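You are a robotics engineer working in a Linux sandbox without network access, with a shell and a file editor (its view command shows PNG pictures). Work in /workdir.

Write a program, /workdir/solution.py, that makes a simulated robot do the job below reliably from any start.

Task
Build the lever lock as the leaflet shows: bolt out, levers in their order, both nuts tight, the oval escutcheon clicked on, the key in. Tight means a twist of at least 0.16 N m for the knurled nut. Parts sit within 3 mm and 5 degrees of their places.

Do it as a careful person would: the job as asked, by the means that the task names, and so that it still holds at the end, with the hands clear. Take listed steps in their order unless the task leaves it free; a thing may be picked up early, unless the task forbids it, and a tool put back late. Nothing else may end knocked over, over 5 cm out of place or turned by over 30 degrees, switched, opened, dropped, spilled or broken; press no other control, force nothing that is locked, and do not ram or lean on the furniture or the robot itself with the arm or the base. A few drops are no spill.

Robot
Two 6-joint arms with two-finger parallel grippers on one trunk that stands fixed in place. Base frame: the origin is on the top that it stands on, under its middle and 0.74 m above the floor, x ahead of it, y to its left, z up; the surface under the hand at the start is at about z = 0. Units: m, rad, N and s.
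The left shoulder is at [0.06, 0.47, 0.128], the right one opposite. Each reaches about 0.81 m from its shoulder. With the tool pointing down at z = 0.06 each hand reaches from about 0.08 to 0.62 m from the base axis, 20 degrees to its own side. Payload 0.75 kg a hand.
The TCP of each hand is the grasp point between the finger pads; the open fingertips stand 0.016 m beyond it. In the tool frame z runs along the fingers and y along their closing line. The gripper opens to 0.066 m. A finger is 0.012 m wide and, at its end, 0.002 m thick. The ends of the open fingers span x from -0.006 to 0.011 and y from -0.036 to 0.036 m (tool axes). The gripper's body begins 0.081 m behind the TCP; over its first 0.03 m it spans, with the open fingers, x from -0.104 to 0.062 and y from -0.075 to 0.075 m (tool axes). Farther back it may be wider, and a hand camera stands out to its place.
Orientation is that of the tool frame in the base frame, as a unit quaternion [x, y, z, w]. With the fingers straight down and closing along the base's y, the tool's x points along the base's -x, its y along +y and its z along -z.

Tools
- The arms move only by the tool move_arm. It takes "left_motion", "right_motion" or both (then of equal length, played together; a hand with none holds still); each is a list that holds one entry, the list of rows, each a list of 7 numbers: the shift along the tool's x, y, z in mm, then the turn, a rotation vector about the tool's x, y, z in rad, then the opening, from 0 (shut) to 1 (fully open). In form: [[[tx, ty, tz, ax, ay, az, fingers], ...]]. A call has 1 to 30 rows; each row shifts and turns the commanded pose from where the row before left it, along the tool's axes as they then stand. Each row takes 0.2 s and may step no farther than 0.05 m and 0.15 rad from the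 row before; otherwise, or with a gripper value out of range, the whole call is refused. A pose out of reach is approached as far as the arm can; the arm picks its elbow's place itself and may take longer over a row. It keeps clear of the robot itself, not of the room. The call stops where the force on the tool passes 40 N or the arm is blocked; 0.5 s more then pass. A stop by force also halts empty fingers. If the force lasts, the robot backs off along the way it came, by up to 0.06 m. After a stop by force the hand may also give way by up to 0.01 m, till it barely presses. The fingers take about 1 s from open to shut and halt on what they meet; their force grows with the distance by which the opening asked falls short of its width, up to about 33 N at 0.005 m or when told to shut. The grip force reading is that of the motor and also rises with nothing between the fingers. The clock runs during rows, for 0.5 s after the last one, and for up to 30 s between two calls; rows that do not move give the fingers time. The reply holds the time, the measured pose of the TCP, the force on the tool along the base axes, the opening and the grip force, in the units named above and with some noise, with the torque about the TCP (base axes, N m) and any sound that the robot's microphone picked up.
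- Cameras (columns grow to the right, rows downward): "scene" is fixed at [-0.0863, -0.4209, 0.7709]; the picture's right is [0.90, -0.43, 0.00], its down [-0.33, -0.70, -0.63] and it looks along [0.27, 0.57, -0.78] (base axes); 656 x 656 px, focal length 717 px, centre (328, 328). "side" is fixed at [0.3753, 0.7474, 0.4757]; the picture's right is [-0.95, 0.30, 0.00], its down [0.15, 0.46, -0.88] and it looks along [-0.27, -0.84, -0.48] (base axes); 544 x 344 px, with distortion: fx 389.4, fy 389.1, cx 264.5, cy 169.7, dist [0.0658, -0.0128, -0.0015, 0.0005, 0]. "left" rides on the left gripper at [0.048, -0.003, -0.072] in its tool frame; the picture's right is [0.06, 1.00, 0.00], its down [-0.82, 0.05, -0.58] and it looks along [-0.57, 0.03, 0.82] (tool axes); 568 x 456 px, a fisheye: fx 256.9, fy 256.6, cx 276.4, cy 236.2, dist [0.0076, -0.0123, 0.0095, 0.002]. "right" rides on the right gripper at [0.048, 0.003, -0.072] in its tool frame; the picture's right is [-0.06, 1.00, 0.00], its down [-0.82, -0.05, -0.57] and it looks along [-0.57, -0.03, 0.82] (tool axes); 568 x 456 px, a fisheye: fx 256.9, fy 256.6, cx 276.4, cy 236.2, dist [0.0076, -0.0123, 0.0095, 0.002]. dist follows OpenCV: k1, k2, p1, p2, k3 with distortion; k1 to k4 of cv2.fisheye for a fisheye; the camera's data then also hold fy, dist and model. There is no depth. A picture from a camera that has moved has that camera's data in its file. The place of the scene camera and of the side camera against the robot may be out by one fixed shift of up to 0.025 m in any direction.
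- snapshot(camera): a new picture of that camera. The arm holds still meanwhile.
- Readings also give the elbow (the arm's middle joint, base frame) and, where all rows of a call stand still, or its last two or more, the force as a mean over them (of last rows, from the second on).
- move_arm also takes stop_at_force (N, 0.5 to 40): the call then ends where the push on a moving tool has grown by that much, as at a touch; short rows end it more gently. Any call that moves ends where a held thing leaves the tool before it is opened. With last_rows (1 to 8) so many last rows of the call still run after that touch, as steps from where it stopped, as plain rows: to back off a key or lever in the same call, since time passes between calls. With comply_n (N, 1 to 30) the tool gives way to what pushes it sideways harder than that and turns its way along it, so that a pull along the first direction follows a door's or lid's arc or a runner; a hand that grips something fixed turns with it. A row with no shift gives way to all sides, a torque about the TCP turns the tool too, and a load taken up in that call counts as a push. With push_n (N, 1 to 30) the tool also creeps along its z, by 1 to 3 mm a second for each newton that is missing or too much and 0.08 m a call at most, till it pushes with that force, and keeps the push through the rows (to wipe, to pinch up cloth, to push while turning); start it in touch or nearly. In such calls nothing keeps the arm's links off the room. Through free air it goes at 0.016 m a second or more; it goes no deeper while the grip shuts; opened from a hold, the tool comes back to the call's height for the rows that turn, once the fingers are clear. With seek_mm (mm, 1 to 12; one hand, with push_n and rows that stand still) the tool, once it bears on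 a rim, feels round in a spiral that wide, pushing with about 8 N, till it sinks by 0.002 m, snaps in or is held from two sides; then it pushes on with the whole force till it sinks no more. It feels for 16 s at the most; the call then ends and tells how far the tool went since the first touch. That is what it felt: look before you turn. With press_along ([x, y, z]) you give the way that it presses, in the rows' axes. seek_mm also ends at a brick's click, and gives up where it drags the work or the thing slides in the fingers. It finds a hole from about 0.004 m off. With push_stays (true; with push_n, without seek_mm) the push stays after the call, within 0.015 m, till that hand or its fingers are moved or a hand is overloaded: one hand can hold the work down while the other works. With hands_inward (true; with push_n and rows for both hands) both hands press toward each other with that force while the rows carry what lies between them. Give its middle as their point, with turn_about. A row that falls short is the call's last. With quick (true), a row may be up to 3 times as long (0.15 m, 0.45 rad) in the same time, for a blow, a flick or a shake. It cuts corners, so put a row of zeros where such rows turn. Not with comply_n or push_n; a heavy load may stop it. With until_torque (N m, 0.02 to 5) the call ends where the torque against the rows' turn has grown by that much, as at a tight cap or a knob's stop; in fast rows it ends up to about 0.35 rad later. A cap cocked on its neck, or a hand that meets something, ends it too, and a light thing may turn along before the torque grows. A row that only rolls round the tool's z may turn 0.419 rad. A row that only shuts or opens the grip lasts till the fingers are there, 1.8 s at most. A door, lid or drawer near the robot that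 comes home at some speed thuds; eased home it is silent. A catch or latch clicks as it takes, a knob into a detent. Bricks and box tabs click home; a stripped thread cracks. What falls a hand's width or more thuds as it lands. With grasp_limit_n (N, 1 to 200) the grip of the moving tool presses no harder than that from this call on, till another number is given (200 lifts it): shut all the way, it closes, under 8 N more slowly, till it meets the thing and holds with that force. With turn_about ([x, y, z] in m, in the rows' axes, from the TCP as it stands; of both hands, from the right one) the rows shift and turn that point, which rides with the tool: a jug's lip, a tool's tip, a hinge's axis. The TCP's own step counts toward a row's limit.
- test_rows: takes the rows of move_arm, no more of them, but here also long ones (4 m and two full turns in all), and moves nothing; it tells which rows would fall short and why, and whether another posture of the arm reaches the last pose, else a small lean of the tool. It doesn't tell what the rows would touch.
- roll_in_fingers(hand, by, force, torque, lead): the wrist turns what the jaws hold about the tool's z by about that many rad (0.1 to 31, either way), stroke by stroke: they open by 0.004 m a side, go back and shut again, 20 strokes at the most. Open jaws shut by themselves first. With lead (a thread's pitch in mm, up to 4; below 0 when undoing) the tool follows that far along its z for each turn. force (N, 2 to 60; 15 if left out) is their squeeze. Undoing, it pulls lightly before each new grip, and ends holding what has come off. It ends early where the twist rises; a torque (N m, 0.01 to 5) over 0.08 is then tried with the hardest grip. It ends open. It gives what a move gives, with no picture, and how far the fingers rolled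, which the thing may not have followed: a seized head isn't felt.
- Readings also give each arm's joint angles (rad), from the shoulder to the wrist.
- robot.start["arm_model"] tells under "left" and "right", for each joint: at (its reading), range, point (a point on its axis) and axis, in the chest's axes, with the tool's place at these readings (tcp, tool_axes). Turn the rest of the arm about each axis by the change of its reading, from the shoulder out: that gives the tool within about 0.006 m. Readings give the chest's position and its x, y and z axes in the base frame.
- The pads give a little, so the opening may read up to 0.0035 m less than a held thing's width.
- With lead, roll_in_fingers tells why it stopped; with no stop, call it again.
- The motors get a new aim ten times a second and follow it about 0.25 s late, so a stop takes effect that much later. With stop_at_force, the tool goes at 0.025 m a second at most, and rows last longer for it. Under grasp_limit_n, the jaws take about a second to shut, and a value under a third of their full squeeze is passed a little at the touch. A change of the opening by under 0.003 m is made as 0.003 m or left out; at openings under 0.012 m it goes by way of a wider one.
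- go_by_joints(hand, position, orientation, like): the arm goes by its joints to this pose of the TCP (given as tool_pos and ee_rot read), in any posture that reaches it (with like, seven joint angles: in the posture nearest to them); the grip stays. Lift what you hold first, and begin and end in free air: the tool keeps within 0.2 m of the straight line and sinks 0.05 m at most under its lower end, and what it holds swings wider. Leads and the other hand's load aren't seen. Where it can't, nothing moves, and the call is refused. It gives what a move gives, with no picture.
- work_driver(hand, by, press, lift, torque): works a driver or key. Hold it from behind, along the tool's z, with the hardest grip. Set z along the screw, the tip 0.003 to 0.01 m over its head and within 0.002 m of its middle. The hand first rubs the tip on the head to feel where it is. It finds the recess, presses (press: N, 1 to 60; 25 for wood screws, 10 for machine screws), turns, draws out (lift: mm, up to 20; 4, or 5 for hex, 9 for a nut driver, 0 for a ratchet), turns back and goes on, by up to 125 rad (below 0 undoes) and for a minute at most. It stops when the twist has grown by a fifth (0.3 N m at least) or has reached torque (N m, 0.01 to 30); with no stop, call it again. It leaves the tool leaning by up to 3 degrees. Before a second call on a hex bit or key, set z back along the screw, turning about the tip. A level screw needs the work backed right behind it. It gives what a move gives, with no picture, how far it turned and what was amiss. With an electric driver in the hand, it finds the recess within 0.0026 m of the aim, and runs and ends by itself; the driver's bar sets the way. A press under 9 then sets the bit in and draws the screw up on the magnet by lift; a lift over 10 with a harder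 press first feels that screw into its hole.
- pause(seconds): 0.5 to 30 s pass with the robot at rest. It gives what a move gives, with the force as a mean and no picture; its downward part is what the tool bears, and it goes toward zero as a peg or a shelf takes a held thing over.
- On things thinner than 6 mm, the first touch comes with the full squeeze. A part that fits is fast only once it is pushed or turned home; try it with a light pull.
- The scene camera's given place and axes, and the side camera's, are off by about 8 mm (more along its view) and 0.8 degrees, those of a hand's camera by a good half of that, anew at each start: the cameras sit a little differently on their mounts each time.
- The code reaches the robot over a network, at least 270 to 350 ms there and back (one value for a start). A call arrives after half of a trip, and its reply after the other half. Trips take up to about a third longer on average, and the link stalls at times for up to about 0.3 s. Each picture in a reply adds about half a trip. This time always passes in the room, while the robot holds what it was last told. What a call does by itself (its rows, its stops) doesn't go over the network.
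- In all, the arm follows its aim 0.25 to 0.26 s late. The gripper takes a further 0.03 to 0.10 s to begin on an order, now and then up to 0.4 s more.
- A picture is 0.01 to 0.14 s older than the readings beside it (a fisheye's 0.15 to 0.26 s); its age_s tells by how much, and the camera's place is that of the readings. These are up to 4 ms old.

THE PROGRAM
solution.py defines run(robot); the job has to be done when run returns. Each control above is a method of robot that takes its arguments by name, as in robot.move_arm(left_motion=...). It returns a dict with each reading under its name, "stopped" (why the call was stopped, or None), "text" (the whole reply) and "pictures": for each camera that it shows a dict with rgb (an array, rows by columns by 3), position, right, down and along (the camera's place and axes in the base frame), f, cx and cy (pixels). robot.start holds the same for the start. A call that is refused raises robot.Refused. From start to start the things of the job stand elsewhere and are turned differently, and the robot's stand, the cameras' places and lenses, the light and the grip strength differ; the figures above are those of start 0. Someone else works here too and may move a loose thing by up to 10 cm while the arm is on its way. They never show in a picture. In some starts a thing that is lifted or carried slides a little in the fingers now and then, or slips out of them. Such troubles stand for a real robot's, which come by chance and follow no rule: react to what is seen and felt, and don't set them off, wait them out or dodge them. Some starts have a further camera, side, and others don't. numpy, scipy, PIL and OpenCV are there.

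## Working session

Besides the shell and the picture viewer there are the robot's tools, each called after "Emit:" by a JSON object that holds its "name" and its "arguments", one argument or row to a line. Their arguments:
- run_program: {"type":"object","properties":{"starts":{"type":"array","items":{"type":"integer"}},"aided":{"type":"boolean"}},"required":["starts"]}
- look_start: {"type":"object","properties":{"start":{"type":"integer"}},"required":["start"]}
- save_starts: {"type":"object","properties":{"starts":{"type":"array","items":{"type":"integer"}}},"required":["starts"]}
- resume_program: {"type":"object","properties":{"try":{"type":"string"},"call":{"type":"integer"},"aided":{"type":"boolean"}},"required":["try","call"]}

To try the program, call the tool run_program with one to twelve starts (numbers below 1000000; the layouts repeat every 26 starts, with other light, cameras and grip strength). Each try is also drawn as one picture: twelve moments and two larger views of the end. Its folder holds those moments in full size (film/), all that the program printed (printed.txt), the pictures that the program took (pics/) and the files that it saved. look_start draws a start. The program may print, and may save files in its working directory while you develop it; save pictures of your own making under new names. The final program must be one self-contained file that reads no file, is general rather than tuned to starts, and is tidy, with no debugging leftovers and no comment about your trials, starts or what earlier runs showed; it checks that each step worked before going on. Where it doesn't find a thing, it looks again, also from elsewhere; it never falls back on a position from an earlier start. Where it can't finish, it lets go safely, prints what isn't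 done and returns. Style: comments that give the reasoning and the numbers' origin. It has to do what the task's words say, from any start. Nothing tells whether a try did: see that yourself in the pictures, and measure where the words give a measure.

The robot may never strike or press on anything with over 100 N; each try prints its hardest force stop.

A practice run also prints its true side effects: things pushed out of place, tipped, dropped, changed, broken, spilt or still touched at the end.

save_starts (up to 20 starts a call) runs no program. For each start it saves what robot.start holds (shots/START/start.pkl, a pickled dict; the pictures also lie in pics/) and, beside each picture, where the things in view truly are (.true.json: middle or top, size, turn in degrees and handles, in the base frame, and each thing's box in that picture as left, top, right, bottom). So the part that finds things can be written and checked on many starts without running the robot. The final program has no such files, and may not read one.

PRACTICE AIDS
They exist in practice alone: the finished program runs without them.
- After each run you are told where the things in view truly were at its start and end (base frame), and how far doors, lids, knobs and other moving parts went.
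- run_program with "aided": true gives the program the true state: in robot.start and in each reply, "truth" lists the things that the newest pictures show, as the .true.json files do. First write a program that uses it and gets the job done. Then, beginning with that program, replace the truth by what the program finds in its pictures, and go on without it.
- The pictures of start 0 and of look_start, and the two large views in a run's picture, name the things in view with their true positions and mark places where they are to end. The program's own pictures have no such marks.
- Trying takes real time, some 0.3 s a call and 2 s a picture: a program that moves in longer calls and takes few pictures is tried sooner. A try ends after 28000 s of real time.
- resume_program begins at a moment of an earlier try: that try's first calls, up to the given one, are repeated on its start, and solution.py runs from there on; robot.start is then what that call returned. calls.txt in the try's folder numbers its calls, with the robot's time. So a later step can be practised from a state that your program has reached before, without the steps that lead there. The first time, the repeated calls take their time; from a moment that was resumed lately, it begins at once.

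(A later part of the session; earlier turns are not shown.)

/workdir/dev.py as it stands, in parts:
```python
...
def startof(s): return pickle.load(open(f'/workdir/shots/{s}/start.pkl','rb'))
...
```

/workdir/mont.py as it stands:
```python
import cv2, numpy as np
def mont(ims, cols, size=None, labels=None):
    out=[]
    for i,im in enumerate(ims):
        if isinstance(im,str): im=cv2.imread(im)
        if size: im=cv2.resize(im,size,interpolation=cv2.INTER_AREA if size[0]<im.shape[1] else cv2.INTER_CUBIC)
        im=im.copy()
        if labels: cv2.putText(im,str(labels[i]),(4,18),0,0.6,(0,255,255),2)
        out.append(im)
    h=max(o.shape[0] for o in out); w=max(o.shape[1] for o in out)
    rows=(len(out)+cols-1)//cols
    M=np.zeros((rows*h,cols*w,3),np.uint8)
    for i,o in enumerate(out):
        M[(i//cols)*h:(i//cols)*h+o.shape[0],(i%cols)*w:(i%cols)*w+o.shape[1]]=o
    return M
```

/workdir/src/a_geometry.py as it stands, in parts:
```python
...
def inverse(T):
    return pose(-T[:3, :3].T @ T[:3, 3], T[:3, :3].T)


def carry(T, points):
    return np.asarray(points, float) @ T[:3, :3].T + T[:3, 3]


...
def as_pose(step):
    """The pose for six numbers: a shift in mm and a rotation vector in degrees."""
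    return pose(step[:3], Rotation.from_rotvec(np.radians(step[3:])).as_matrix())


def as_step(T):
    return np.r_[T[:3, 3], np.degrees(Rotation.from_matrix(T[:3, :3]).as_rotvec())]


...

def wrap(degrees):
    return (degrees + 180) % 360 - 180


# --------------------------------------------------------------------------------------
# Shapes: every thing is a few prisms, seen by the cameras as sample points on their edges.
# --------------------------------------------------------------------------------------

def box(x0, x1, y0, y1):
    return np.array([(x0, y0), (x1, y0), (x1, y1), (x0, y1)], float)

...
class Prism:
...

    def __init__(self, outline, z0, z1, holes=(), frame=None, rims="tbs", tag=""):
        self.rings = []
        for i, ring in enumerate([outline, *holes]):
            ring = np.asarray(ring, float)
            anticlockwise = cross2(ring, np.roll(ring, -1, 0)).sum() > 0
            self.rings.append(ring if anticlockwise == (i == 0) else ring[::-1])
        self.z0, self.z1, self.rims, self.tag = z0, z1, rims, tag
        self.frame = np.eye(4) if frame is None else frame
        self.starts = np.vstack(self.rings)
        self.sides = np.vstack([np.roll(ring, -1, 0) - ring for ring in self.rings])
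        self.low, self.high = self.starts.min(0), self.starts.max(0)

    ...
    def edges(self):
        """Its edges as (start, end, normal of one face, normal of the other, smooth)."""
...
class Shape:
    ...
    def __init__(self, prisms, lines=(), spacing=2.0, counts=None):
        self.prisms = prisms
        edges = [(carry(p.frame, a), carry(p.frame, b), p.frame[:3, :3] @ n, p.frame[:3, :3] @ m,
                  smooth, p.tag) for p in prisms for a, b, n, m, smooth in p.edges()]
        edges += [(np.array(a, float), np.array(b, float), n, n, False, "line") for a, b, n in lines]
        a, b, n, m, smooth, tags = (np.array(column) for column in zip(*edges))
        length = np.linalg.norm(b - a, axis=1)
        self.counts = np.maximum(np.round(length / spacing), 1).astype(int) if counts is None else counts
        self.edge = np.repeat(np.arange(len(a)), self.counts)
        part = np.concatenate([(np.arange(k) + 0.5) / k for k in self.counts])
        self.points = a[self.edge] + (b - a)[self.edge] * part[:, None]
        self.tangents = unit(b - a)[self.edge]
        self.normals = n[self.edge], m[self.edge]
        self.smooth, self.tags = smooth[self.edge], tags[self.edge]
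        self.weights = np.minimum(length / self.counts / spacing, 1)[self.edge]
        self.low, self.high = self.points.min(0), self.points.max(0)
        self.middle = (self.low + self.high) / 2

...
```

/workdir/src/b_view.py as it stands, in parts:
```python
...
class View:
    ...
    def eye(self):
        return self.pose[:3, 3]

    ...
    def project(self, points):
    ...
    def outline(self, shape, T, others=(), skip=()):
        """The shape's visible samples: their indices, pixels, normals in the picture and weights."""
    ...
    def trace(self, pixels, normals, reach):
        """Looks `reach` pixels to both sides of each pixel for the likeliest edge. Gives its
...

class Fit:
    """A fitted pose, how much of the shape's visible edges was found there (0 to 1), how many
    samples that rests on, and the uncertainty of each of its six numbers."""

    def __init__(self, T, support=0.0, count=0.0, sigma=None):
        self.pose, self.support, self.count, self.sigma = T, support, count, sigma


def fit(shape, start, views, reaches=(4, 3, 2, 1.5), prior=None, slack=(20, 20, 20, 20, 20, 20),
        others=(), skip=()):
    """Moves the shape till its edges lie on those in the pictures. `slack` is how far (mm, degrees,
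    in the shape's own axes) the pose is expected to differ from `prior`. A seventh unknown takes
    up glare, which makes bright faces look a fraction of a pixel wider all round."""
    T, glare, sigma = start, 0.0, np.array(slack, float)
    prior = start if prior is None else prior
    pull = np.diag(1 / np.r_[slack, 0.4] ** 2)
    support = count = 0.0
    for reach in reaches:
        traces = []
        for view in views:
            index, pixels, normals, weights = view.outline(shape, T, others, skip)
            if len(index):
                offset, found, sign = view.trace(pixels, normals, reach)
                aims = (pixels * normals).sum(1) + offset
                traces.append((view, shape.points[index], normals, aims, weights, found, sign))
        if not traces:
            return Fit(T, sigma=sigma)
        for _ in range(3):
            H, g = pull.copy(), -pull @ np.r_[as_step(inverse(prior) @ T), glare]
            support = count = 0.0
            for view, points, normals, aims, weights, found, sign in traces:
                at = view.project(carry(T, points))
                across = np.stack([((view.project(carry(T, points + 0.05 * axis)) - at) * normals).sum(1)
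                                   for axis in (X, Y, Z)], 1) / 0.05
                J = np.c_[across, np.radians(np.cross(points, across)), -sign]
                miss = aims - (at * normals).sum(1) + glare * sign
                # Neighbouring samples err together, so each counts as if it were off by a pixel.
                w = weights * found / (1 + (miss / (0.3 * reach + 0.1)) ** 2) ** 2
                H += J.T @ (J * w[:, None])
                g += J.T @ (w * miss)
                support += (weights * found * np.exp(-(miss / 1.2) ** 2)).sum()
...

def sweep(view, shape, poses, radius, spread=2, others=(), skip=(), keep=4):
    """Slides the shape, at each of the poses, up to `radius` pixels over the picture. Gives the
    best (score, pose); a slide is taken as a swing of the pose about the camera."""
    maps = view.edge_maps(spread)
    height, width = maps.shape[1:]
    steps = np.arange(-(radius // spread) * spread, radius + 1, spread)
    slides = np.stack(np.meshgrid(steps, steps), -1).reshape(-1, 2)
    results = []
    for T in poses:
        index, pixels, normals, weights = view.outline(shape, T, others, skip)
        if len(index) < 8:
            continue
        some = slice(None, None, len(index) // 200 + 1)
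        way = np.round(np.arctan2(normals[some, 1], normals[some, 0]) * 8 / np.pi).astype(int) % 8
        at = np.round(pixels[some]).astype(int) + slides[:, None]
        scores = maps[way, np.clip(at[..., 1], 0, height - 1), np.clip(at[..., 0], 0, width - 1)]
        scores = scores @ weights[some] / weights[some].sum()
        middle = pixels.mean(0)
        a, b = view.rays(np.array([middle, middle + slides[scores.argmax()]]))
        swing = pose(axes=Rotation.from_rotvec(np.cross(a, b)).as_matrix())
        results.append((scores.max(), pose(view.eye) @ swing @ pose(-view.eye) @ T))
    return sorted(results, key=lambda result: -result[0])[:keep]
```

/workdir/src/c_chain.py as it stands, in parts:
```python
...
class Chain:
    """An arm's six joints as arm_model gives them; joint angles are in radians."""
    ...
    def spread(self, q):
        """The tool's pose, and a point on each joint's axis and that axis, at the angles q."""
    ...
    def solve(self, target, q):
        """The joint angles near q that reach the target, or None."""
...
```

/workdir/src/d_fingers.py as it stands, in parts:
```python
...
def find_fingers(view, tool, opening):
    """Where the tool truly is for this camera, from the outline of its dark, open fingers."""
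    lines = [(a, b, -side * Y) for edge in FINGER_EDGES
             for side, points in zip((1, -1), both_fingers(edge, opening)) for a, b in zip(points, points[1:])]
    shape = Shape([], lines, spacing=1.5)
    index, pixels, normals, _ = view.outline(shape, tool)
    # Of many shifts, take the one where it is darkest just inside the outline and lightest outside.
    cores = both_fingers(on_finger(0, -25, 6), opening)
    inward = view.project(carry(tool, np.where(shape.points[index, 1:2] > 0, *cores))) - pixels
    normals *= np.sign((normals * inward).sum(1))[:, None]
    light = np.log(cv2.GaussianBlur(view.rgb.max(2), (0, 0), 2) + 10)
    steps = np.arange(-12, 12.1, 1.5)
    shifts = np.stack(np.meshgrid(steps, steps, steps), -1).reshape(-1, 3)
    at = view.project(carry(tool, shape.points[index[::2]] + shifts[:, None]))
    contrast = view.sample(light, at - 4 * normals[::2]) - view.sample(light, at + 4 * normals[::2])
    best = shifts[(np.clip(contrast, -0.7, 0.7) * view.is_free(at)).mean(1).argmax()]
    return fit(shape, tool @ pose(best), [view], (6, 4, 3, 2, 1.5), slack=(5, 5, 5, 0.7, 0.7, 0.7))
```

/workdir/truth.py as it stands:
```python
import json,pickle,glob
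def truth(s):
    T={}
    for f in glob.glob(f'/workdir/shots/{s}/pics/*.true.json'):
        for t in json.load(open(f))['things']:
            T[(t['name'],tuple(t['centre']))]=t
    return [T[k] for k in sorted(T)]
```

View /workdir/v/a.png

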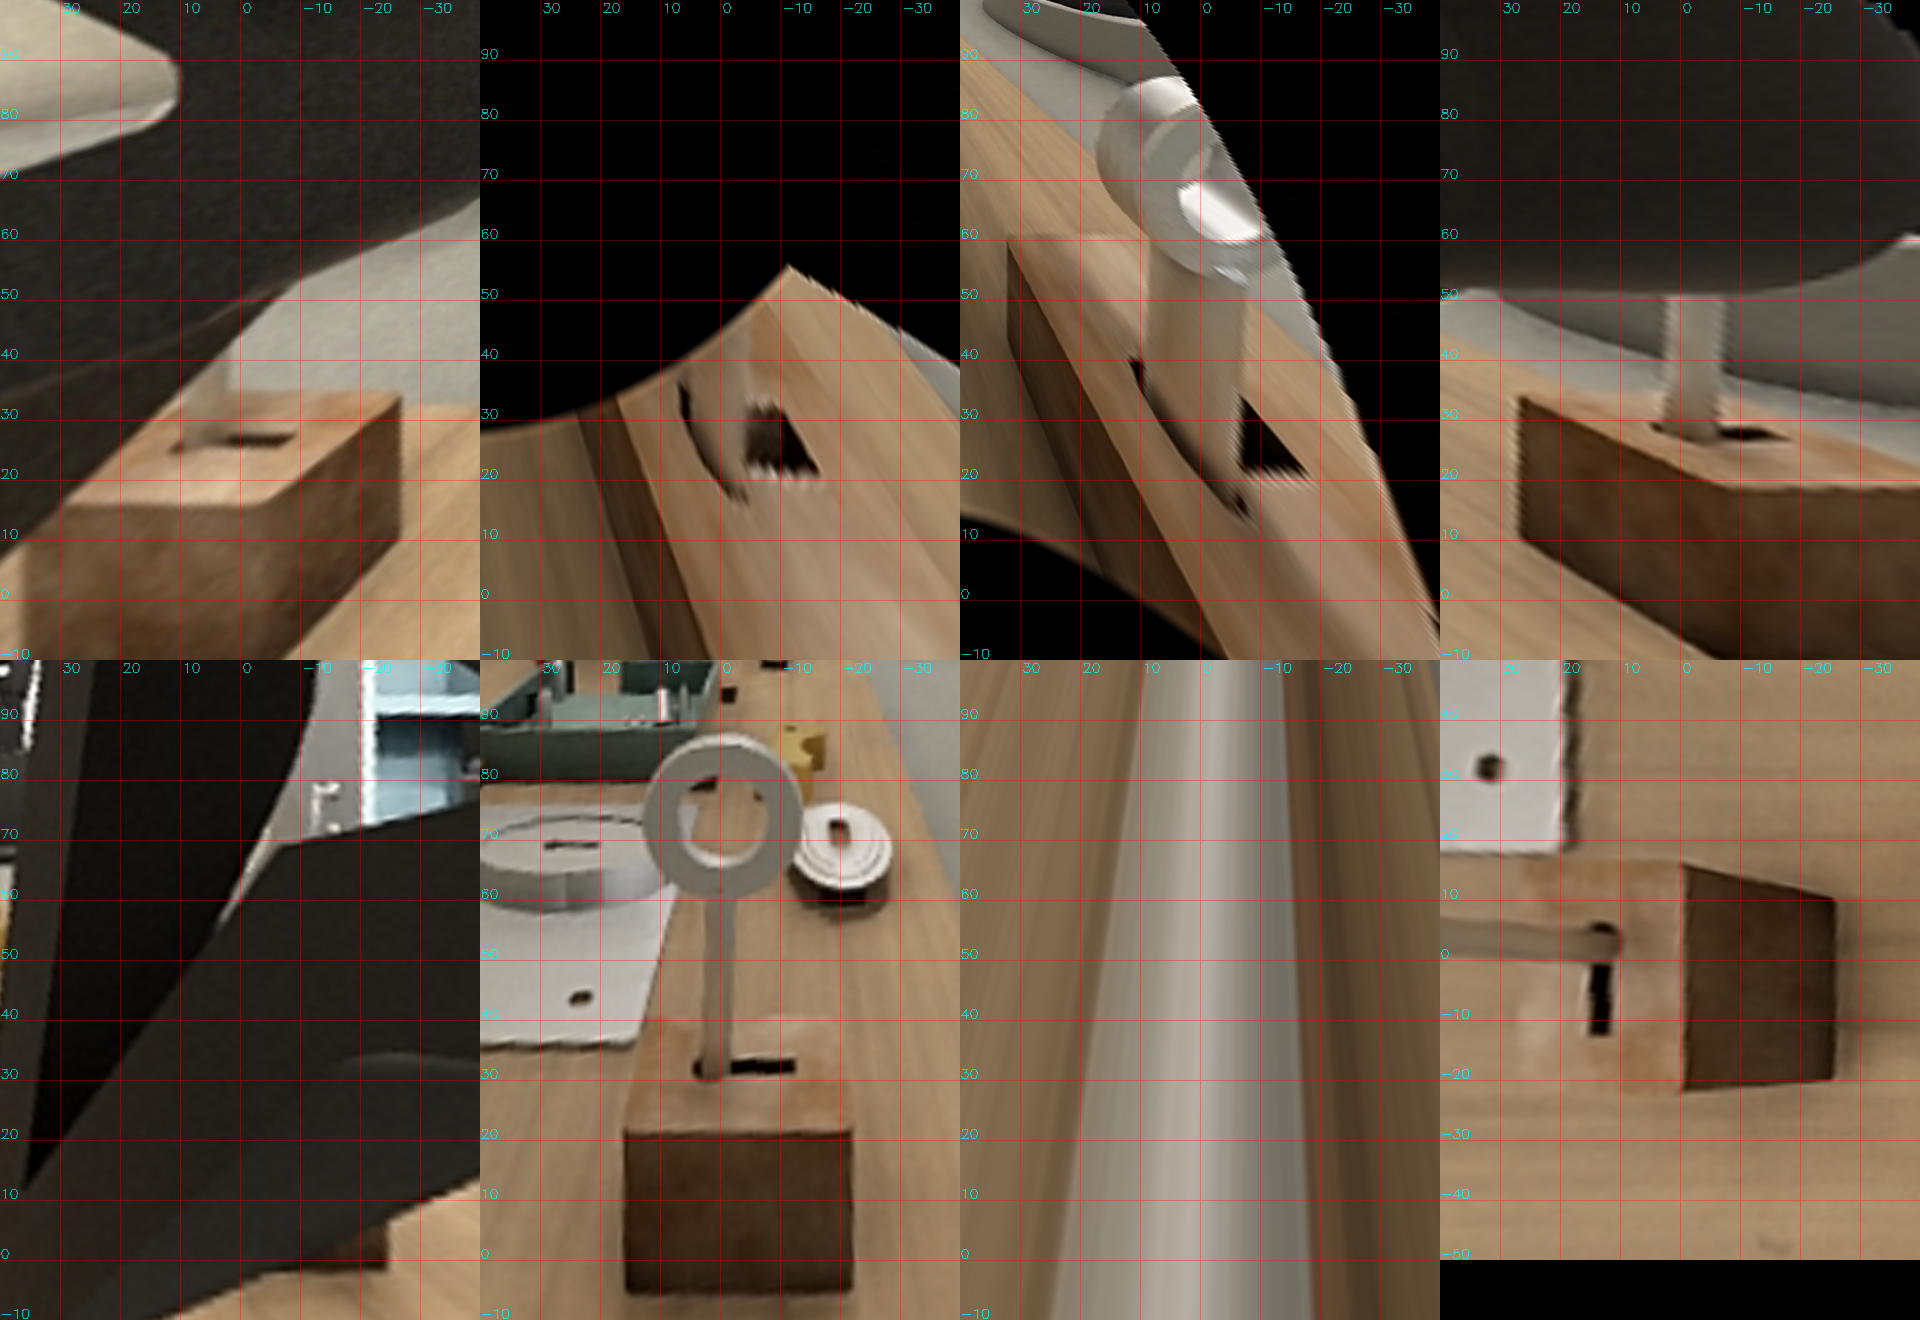

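```bash
cd /workdir; python3 - <<'E'
import re
s=open('src/a_geometry.py').read()
s=s.replace('''def wrap(degrees):
    return (degrees + 180) % 360 - 180
''','''def wrap(degrees):
    return (degrees + 180) % 360 - 180


def doubt(sigmas, frame=np.eye(4)):
    """The covariance of a pose whose errors (3 in mm, 3 in degrees) are independent in `frame`."""
    R, arm = frame[:3, :3], np.radians(np.cross(frame[:3, 3], frame[:3, :3].T).T)
    root = np.block([[R, arm], [np.zeros((3, 3)), R]]) * sigmas
    return root @ root.T
''')
s=s.replace('''    def __init__(self, outline, z0, z1, holes=(), frame=None, rims="tbs", tag=""):''','''    def __init__(self, outline, z0, z1, holes=(), frame=None, rims="tbs", tag="", sparse=1):''')
s=s.replace('''self.z0, self.z1, self.rims, self.tag = z0, z1, rims, tag''','''self.z0, self.z1, self.rims, self.tag, self.sparse = z0, z1, rims, tag, sparse''')
s=s.replace('''                  smooth, p.tag) for p in prisms for a, b, n, m, smooth in p.edges()]
        edges += [(np.array(a, float), np.array(b, float), n, n, False, "line") for a, b, n in lines]
        a, b, n, m, smooth, tags = (np.array(column) for column in zip(*edges))
        length = np.linalg.norm(b - a, axis=1)
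''','''                  smooth, p.tag, p.sparse) for p in prisms for a, b, n, m, smooth in p.edges()]
        edges += [(np.array(a, float), np.array(b, float), n, n, False, "line", 1) for a, b, n in lines]
        a, b, n, m, smooth, tags, sparse = (np.array(column) for column in zip(*edges))
        length = np.linalg.norm(b - a, axis=1) / sparse
''')
open('src/a_geometry.py','w').write(s)
s=open('src/b_view.py').read()
a=s.index('class Fit:'); b=s.index('def sweep')
s=s[:a]+'''class Fit:
    """A fitted pose, its covariance, how much of the shape's visible edges was found there
    (0 to 1), and how many samples that rests on."""

    def __init__(self, T, cov, support=0.0, count=0.0):
        self.pose, self.cov, self.support, self.count = T, cov, support, count


def fit(shape, start, views, cov, reaches=(4, 3, 2, 1.5), prior=None, others=(), skip=()):
    """Moves the shape till its edges lie on those in the pictures. `cov` tells how far, in the
    shape's own axes, the pose is expected to differ from `prior`. A seventh unknown takes up
    glare, which makes bright faces look a fraction of a pixel wider all round."""
    T, glare = start, 0.0
    prior = start if prior is None else prior
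    pull = np.eye(7) / 0.4 ** 2
    pull[:6, :6] = np.linalg.inv(cov)
    for reach in reaches:
        traces = []
        for view in views:
            index, pixels, normals, weights = view.outline(shape, T, others, skip)
            if len(index):
                offset, found, sign = view.trace(pixels, normals, reach)
                aims = (pixels * normals).sum(1) + offset
                traces.append((view, shape.points[index], normals, aims, weights, found, sign))
        if not traces:
            return Fit(prior, cov)
        for _ in range(3):
            H, g = pull.copy(), -pull @ np.r_[as_step(inverse(prior) @ T), glare]
            support = count = 0.0
            for view, points, normals, aims, weights, found, sign in traces:
                at = (view.project(carry(T, points + 0.05 * np.eye(4, 3)[:, None])) * normals).sum(2)
                across = (at[:3] - at[3]).T / 0.05
                J = np.c_[across, np.radians(np.cross(points, across)), -sign]
                miss = aims - at[3] + glare * sign
                # Neighbouring samples err together, so each counts as if it were off by a pixel.
                w = weights * found / (1 + (miss / (0.3 * reach + 0.1)) ** 2) ** 2
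                H += J.T @ (J * w[:, None])
                g += J.T @ (w * miss)
                support += (weights * found * np.exp(-(miss / 1.2) ** 2)).sum()
                count += weights.sum()
            step = np.linalg.solve(H, g)
            T, glare = T @ as_pose(step[:6]), glare + step[6]
    return Fit(T, np.linalg.inv(H)[:6, :6], support / max(count, 1e-6), count)


'''+s[b:]
open('src/b_view.py','w').write(s)
s=open('src/d_fingers.py').read()
s=s.replace("[view], (6, 4, 3, 2, 1.5), slack=(5, 5, 5, 0.7, 0.7, 0.7))","[view], doubt((5, 5, 5, 0.7, 0.7, 0.7)), (6, 4, 3, 2, 1.5))")
open('src/d_fingers.py','w').write(s)
E
cat > t.py <<'E'
from dev import *
st=startof(0)
for h in ('left','right'):
    ch=Chain(st,h); print(ch.limits.T, ch.zero); T,p,a=ch.spread(np.zeros(6)); print(p,a,T)
for s in range(0,26,3):
    st=startof(s); print(s,st['left_tool_pos'],st['right_tool_pos'],st['chest position'],st['left_ee_rot'])
import truth
for s in range(26):
    print(s,[(t['name'][-4:],t['yaw'],t['tilt'],t['size'][2]) for t in truth.truth(s) if t['name'] in('spring comb','lock bolt','ward block')], sorted({k for t in truth.truth(s) for k in t}-{'name','centre','size','yaw','tilt','foot_top_z','box'}))
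E
python3 t.py
```

```text
[[-3.05 -1.82  0.03 -3.05 -1.83 -3.05]
 [ 3.05  1.22  3.11  3.05  2.2   3.05]] [0.87 0.08 1.28 0.   1.8  0.86]
[[ 59.9  470.    80.1 ]
 [ 59.9  470.   128.1 ]
 [119.45 469.96 428.15]
 [119.45 470.   628.17]
 [119.45 470.05 728.14]
 [119.46 469.97 832.86]] [[ 0.  0. -1.]
 [ 0.  1.  0.]
 [ 0.  1. -0.]
 [ 0. -0. -1.]
 [-0.  1. -0.]
 [ 0.  0. -1.]] [[  1.     0.    -0.   119.37]
 [ -0.     1.     0.   469.99]
 [  0.    -0.     1.   927.89]
 [  0.     0.     0.     1.  ]]
[[-3.05 -1.82  0.03 -3.05 -1.83 -3.05]
 [ 3.05  1.22  3.11  3.05  2.2   3.05]] [0.94 0.46 0.95 0.   1.76 0.93]
[[  59.9  -470.     80.1 ]
 [  59.9  -470.    128.1 ]
 [ 119.41 -470.01  428.16]
 [ 119.49 -470.02  628.14]
 [ 119.43 -469.96  728.16]
 [ 119.44 -470.01  832.89]] [[ 0.  0.  1.]
 [-0.  1.  0.]
 [-0.  1. -0.]
 [-0.  0.  1.]
 [ 0.  1. -0.]
 [-0. -0.  1.]] [[   1.     -0.     -0.    119.35]
 [   0.      1.      0.   -469.93]
 [   0.     -0.      1.    927.91]
 [   0.      0.      0.      1.  ]]
0 [0.3021, 0.1852, 0.2843] [0.3414, -0.0843, 0.2206] [-0.0001, 0.0, 0.1281] [0.002, 1.0, 0.009, -0.007]
3 [0.3182, 0.2723, 0.2602] [0.3504, -0.0354, 0.2201] [-0.0001, -0.0, 0.1279] [0.001, 1.0, 0.006, -0.007]
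6 [0.3329, 0.2537, 0.2505] [0.3449, -0.0676, 0.2205] [0.0, 0.0, 0.128] [0.002, 1.0, 0.006, -0.008]
9 [0.3279, 0.3674, 0.3295] [0.3949, -0.4701, 0.2027] [-0.0, 0.0, 0.1278] [0.0, 1.0, 0.003, -0.009]
12 [0.4027, 0.401, 0.2682] [0.3459, -0.0643, 0.2205] [0.0, -0.0, 0.1281] [0.0, 1.0, 0.003, -0.009]
15 [0.2933, 0.2991, 0.3378] [0.2863, -0.023, 0.2205] [-0.0, -0.0001, 0.1278] [0.002, 1.0, 0.006, -0.008]
18 [0.3305, 0.2567, 0.2468] [0.3464, -0.0613, 0.2203] [-0.0001, 0.0, 0.128] [0.001, 1.0, 0.006, -0.007]
21 [0.3149, 0.2761, 0.3178] [0.3951, -0.4703, 0.2024] [-0.0, 0.0001, 0.128] [0.001, 1.0, 0.006, -0.007]
24 [0.3767, 0.2471, 0.2224] [0.3473, -0.0575, 0.2204] [0.0001, 0.0001, 0.1281] [0.002, 1.0, 0.006, -0.008]
0 [('bolt', 99.0, 6, 0.026), ('comb', -177.0, 0, 0.019), ('lock', -167.0, 1, 0.016)] []
1 [('bolt', 92.0, 28, 0.026), ('comb', 152.0, 98, 0.019), ('lock', 111.0, 0, 0.016)] []
2 [('bolt', -90.0, 0, 0.026), ('comb', 25.0, 90, 0.019), ('lock', 102.0, 0, 0.016)] []
3 [('bolt', 104.0, 0, 0.026), ('comb', 173.0, 24, 0.019), ('lock', 153.0, 0, 0.016)] []
4 [('bolt', -89.0, 31, 0.026), ('comb', -94.0, 0, 0.019), ('lock', -144.0, 18, 0.016)] []
5 [('bolt', 131.0, 14, 0.026), ('comb', 45.0, 90, 0.019), ('lock', -85.0, 0, 0.016)] []
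6 [('bolt', -127.0, 13, 0.026), ('comb', 86.0, 0, 0.019), ('lock', 100.0, 0, 0.016)] []
7 [('bolt', 76.0, 0, 0.026), ('comb', 34.0, 0, 0.019), ('lock', 41.0, 19, 0.016)] []
8 [('bolt', 21.0, 0, 0.026), ('comb', -62.0, 0, 0.019), ('lock', 166.0, 2, 0.016)] []
9 [('bolt', -90.0, 0, 0.026), ('comb', -37.0, 0, 0.019), ('lock', 89.0, 0, 0.016)] []
10 [('bolt', -110.0, 7, 0.026), ('comb', 45.0, 102, 0.019), ('lock', 91.0, 0, 0.016)] []
11 [('bolt', -90.0, 0, 0.026), ('comb', 44.0, 0, 0.019), ('lock', 74.0, 0, 0.016)] []
12 [('bolt', 57.0, 0, 0.026), ('comb', -70.0, 0, 0.019), ('lock', -115.0, 0, 0.016)] []
13 [('bolt', -73.0, 0, 0.026), ('comb', 156.0, 0, 0.019), ('lock', -42.0, 20, 0.016)] []
14 [('bolt', -90.0, 0, 0.026), ('comb', 175.0, 0, 0.019), ('lock', 113.0, 34, 0.016)] []
15 [('bolt', -165.0, 13, 0.026), ('comb', 138.0, 0, 0.019), ('lock', -172.0, 2, 0.016)] []
16 [('bolt', 108.0, 0, 0.026), ('comb', -162.0, 0, 0.019), ('lock', -111.0, 0, 0.016)] []
17 [('bolt', 101.0, 0, 0.026), ('comb', 10.0, 0, 0.019), ('lock', -1.0, 0, 0.016)] []
18 [('bolt', 87.0, 0, 0.026), ('comb', 102.0, 90, 0.019), ('lock', -34.0, 0, 0.016)] []
19 [('bolt', -66.0, 14, 0.026), ('comb', -123.0, 0, 0.019), ('lock', -99.0, 0, 0.016)] []
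20 [('bolt', -90.0, 0, 0.026), ('comb', -69.0, 90, 0.019), ('lock', -172.0, 22, 0.016)] []
21 [('bolt', 85.0, 0, 0.026), ('comb', 44.0, 0, 0.019), ('lock', -175.0, 23, 0.016)] []
22 [('bolt', -98.0, 0, 0.026), ('comb', -85.0, 0, 0.019), ('lock', 79.0, 16, 0.016)] []
23 [('bolt', 99.0, 21, 0.026), ('comb', 97.0, 0, 0.019), ('lock', -53.0, 0, 0.016)] []
24 [('bolt', -104.0, 7, 0.026), ('comb', 113.0, 0, 0.019), ('lock', -111.0, 0, 0.016)] []
25 [('bolt', -90.0, 0, 0.026), ('comb', 94.0, 0, 0.019), ('lock', 58.0, 26, 0.016)] []
```

```bash
cd /workdir && ls -la . src runs && cat src/a_geometry.py
```

```text
.:
total 160
drwxr-xr-x  8 agent agent  4096 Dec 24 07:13 .
drwxr-xr-x 22 root  root   4096 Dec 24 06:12 ..
-rw-r--r--  1 agent agent   937 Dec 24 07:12 anch5.py
-rw-r--r--  1 agent agent  5144 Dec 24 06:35 cams5.pkl
-rw-r--r--  1 agent agent  5722 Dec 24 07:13 cams5b.pkl
-rw-r--r--  1 agent agent  2698 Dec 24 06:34 case_fit.pkl
-rw-r--r--  1 agent agent  2688 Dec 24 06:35 case_fit2.pkl
-rw-r--r--  1 agent agent  2688 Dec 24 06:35 case_fit3.pkl
-rw-r--r--  1 agent agent  7595 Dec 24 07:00 dev.py
-rw-r--r--  1 agent agent   925 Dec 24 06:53 finger.pkl
-rw-r--r--  1 agent agent   351 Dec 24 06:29 logs.py
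-rw-r--r--  1 agent agent  2454 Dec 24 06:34 m_case.py
-rw-r--r--  1 agent agent   759 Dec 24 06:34 m_case2.py
-rw-r--r--  1 agent agent   965 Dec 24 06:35 m_case3.py
-rw-r--r--  1 agent agent  3791 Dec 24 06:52 m_finger.py
-rw-r--r--  1 agent agent  5092 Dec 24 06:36 m_parts.py
-rw-r--r--  1 agent agent   663 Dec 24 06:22 mont.py
drwxr-xr-x  2 agent agent  4096 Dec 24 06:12 pics
drwxr-xr-x 11 agent agent  4096 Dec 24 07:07 runs
drwxr-xr-x 31 agent agent  4096 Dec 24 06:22 shots
-rw-r--r--  1 agent agent 13015 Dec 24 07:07 solution.py
drwxr-xr-x  2 agent agent  4096 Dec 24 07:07 src
drwxr-xr-x  3 agent agent  4096 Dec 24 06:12 start0
-rw-r--r--  1 agent agent   565 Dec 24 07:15 t.py
-rw-r--r--  1 agent agent 26685 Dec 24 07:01 t8.pkl
-rw-r--r--  1 agent agent   243 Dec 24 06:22 truth.py
drwxr-xr-x  2 agent agent  4096 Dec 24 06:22 v

runs:
total 44
drwxr-xr-x 11 agent agent 4096 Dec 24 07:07 .
drwxr-xr-x  8 agent agent 4096 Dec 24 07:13 ..
drwxr-xr-x  3 agent agent 4096 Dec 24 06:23 003_start4
drwxr-xr-x  4 agent agent 4096 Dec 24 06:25 004_start0
drwxr-xr-x  4 agent agent 4096 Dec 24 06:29 005_start2
drwxr-xr-x  4 agent agent 4096 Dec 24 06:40 006_start13
drwxr-xr-x  4 agent agent 4096 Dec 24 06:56 007_start0
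drwxr-xr-x  4 agent agent 4096 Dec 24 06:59 008_start0
drwxr-xr-x  4 agent agent 4096 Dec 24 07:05 009_start0
drwxr-xr-x  4 agent agent 4096 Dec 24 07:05 009_start13
drwxr-xr-x  4 agent agent 4096 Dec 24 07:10 010_start0

src:
total 68
drwxr-xr-x 2 agent agent  4096 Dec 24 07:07 .
drwxr-xr-x 8 agent agent  4096 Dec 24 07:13 ..
-rw-r--r-- 1 agent agent  8022 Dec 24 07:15 a_geometry.py
-rw-r--r-- 1 agent agent 10207 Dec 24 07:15 b_view.py
-rw-r--r-- 1 agent agent  2620 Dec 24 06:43 c_chain.py
-rw-r--r-- 1 agent agent  3851 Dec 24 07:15 d_fingers.py
-rw-r--r-- 1 agent agent   963 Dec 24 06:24 ex1.py
-rw-r--r-- 1 agent agent  2050 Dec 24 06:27 ex2.py
-rw-r--r-- 1 agent agent  1149 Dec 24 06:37 ex3.py
-rw-r--r-- 1 agent agent  3133 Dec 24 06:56 ex4.py
-rw-r--r-- 1 agent agent  1384 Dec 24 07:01 ex5.py
-rw-r--r-- 1 agent agent  1217 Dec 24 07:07 ex6.py
-rw-r--r-- 1 agent agent  1526 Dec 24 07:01 exJ.py
-rw-r--r-- 1 agent agent  2399 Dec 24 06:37 ex_base.py
import cv2
import numpy as np
from scipy.spatial.transform import Rotation

# --------------------------------------------------------------------------------------
# Poses: 4 x 4 matrices in millimetres; angles are given in degrees.
# --------------------------------------------------------------------------------------

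X, Y, Z = np.eye(3)


def pose(place=(0, 0, 0), axes=None):
    T = np.eye(4)
    T[:3, 3] = place
    if axes is not None:
        T[:3, :3] = axes
    return T


def shift(x=0.0, y=0.0, z=0.0):
    return pose((x, y, z))


def turn(axis, degrees):
    return pose(axes=Rotation.from_rotvec(np.radians(degrees) * unit(axis)).as_matrix())


def inverse(T):
    return pose(-T[:3, :3].T @ T[:3, 3], T[:3, :3].T)


def carry(T, points):
    return np.asarray(points, float) @ T[:3, :3].T + T[:3, 3]


def unit(v):
    v = np.asarray(v, float)
    return v / np.maximum(np.linalg.norm(v, axis=-1, keepdims=True), 1e-12)


def as_pose(step):
    """The pose for six numbers: a shift in mm and a rotation vector in degrees."""
    return pose(step[:3], Rotation.from_rotvec(np.radians(step[3:])).as_matrix())


def as_step(T):
    return np.r_[T[:3, 3], np.degrees(Rotation.from_matrix(T[:3, :3]).as_rotvec())]


def gap(A, B):
    """How far two poses are apart: (mm, degrees)."""
    step = as_step(inverse(A) @ B)
    return np.linalg.norm(step[:3]), np.linalg.norm(step[3:])


def yaw_of(T):
    return np.degrees(np.arctan2(T[1, 0] - T[0, 1], T[0, 0] + T[1, 1]))


def tilt_of(T):
    return np.degrees(np.arccos(np.clip(T[2, 2], -1, 1)))


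def wrap(degrees):
    return (degrees + 180) % 360 - 180


def doubt(sigmas, frame=np.eye(4)):
    """The covariance of a pose whose errors (3 in mm, 3 in degrees) are independent in `frame`."""
    R, arm = frame[:3, :3], np.radians(np.cross(frame[:3, 3], frame[:3, :3].T).T)
    root = np.block([[R, arm], [np.zeros((3, 3)), R]]) * sigmas
    return root @ root.T


# --------------------------------------------------------------------------------------
# Shapes: every thing is a few prisms, seen by the cameras as sample points on their edges.
# --------------------------------------------------------------------------------------

def box(x0, x1, y0, y1):
    return np.array([(x0, y0), (x1, y0), (x1, y1), (x0, y1)], float)


def oval(x, y, rx, ry=None, corners=24):
    a = np.arange(corners) * 2 * np.pi / corners
    return np.c_[x + rx * np.cos(a), y + (ry or rx) * np.sin(a)]


def rounded_box(x0, x1, y0, y1, radius):
    centres = [(x1 - radius, y1 - radius), (x0 + radius, y1 - radius),
               (x0 + radius, y0 + radius), (x1 - radius, y0 + radius)]
    return np.vstack([oval(x, y, radius, corners=16)[np.arange(4 * i, 4 * i + 5) % 16]
                      for i, (x, y) in enumerate(centres)])


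def cross2(a, b):
    return a[..., 0] * b[..., 1] - a[..., 1] * b[..., 0]


class Prism:
    """An outline with holes, raised from z0 to z1 in `frame`. `rims` names the ends whose
    edges show ("t" top, "b" bottom, "s" the sides); `tag` lets a fit pick out or skip it."""

    def __init__(self, outline, z0, z1, holes=(), frame=None, rims="tbs", tag="", sparse=1):
        self.rings = []
        for i, ring in enumerate([outline, *holes]):
            ring = np.asarray(ring, float)
            anticlockwise = cross2(ring, np.roll(ring, -1, 0)).sum() > 0
            self.rings.append(ring if anticlockwise == (i == 0) else ring[::-1])
        self.z0, self.z1, self.rims, self.tag, self.sparse = z0, z1, rims, tag, sparse
        self.frame = np.eye(4) if frame is None else frame
        self.starts = np.vstack(self.rings)
        self.sides = np.vstack([np.roll(ring, -1, 0) - ring for ring in self.rings])
        self.low, self.high = self.starts.min(0), self.starts.max(0)

    def contains(self, points):
        """Even-odd test of plane points against the outline and its holes."""
        rel = points[:, None] - self.starts
        rise = self.sides[:, 1]
        spans = (rel[..., 1] >= 0) != (rel[..., 1] >= rise)
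        return (spans & ((cross2(self.sides, rel) > 0) == (rise > 0))).sum(1) % 2 == 1

    def hides(self, points, eye):
        """Which lines of sight from `points` to `eye` run through this prism."""
        back = inverse(self.frame)
        points, eye = carry(back, points), carry(back, eye)
        way = eye - points
        way[np.abs(way) < 1e-9] = 1e-9
        t0 = (np.r_[self.low, self.z0] - points) / way
        t1 = (np.r_[self.high, self.z1] - points) / way
        enter = np.maximum(np.minimum(t0, t1).max(1), 0)
        leave = np.minimum(np.maximum(t0, t1).min(1), 1)
        hidden = enter < leave
        near = np.flatnonzero(hidden)
        if len(near):
            a = (points[near] + way[near] * enter[near, None])[:, :2]
            d = (way[near] * (leave - enter)[near, None])[:, :2]
            rel = self.starts - a[:, None]
            det = cross2(d[:, None], self.sides)
            det[np.abs(det) < 1e-12] = 1e-12
            s, t = cross2(rel, self.sides) / det, cross2(rel, d[:, None]) / det
            crossed = ((s > 0) & (s < 1) & (t >= 0) & (t <= 1)).any(1)
            hidden[near] = crossed | self.contains(a + d / 2)
        return hidden

    def edges(self):
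        """Its edges as (start, end, normal of one face, normal of the other, smooth)."""
        for ring in self.rings:
            way = unit(np.roll(ring, -1, 0) - ring)
            normals = np.c_[way[:, 1], -way[:, 0], np.zeros(len(ring))]
            for i, a in enumerate(ring):
                b = ring[(i + 1) % len(ring)]
                if "t" in self.rims:
                    yield np.r_[a, self.z1], np.r_[b, self.z1], Z, normals[i], False
                if "b" in self.rims:
                    yield np.r_[a, self.z0], np.r_[b, self.z0], -Z, normals[i], False
                if "s" in self.rims and self.z1 - self.z0 > 3.5:
                    smooth = normals[i] @ normals[i - 1] > 0.85
                    yield np.r_[a, self.z0], np.r_[a, self.z1], normals[i - 1], normals[i], smooth


class Shape:
    """Prisms and painted lines (start, end, normal of their face), sampled `spacing` mm apart."""

    def __init__(self, prisms, lines=(), spacing=2.0, counts=None):
        self.prisms = prisms
        edges = [(carry(p.frame, a), carry(p.frame, b), p.frame[:3, :3] @ n, p.frame[:3, :3] @ m,
                  smooth, p.tag, p.sparse) for p in prisms for a, b, n, m, smooth in p.edges()]
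        edges += [(np.array(a, float), np.array(b, float), n, n, False, "line", 1) for a, b, n in lines]
        a, b, n, m, smooth, tags, sparse = (np.array(column) for column in zip(*edges))
        length = np.linalg.norm(b - a, axis=1) / sparse
        self.counts = np.maximum(np.round(length / spacing), 1).astype(int) if counts is None else counts
        self.edge = np.repeat(np.arange(len(a)), self.counts)
        part = np.concatenate([(np.arange(k) + 0.5) / k for k in self.counts])
        self.points = a[self.edge] + (b - a)[self.edge] * part[:, None]
        self.tangents = unit(b - a)[self.edge]
        self.normals = n[self.edge], m[self.edge]
        self.smooth, self.tags = smooth[self.edge], tags[self.edge]
        self.weights = np.minimum(length / self.counts / spacing, 1)[self.edge]
        self.low, self.high = self.points.min(0), self.points.max(0)
        self.middle = (self.low + self.high) / 2

    def hides(self, points, eye):
        hidden = np.zeros(len(points), bool)
        for prism in self.prisms:
            hidden |= prism.hides(points, eye)
        return hidden

    def seen_from(self, eye):
        """Which samples show from `eye`; a round side shows only where it is the outline."""
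        sight = unit(eye - self.points)
        one, other = ((sight * n).sum(1) > 0 for n in self.normals)
        seen = np.where(self.smooth, one != other, one | other)
        lifted = self.points + 0.3 * sight + 0.1 * unit(self.normals[0] + self.normals[1])
        seen[seen] = ~self.hides(lifted[seen], eye)
        return seen
```

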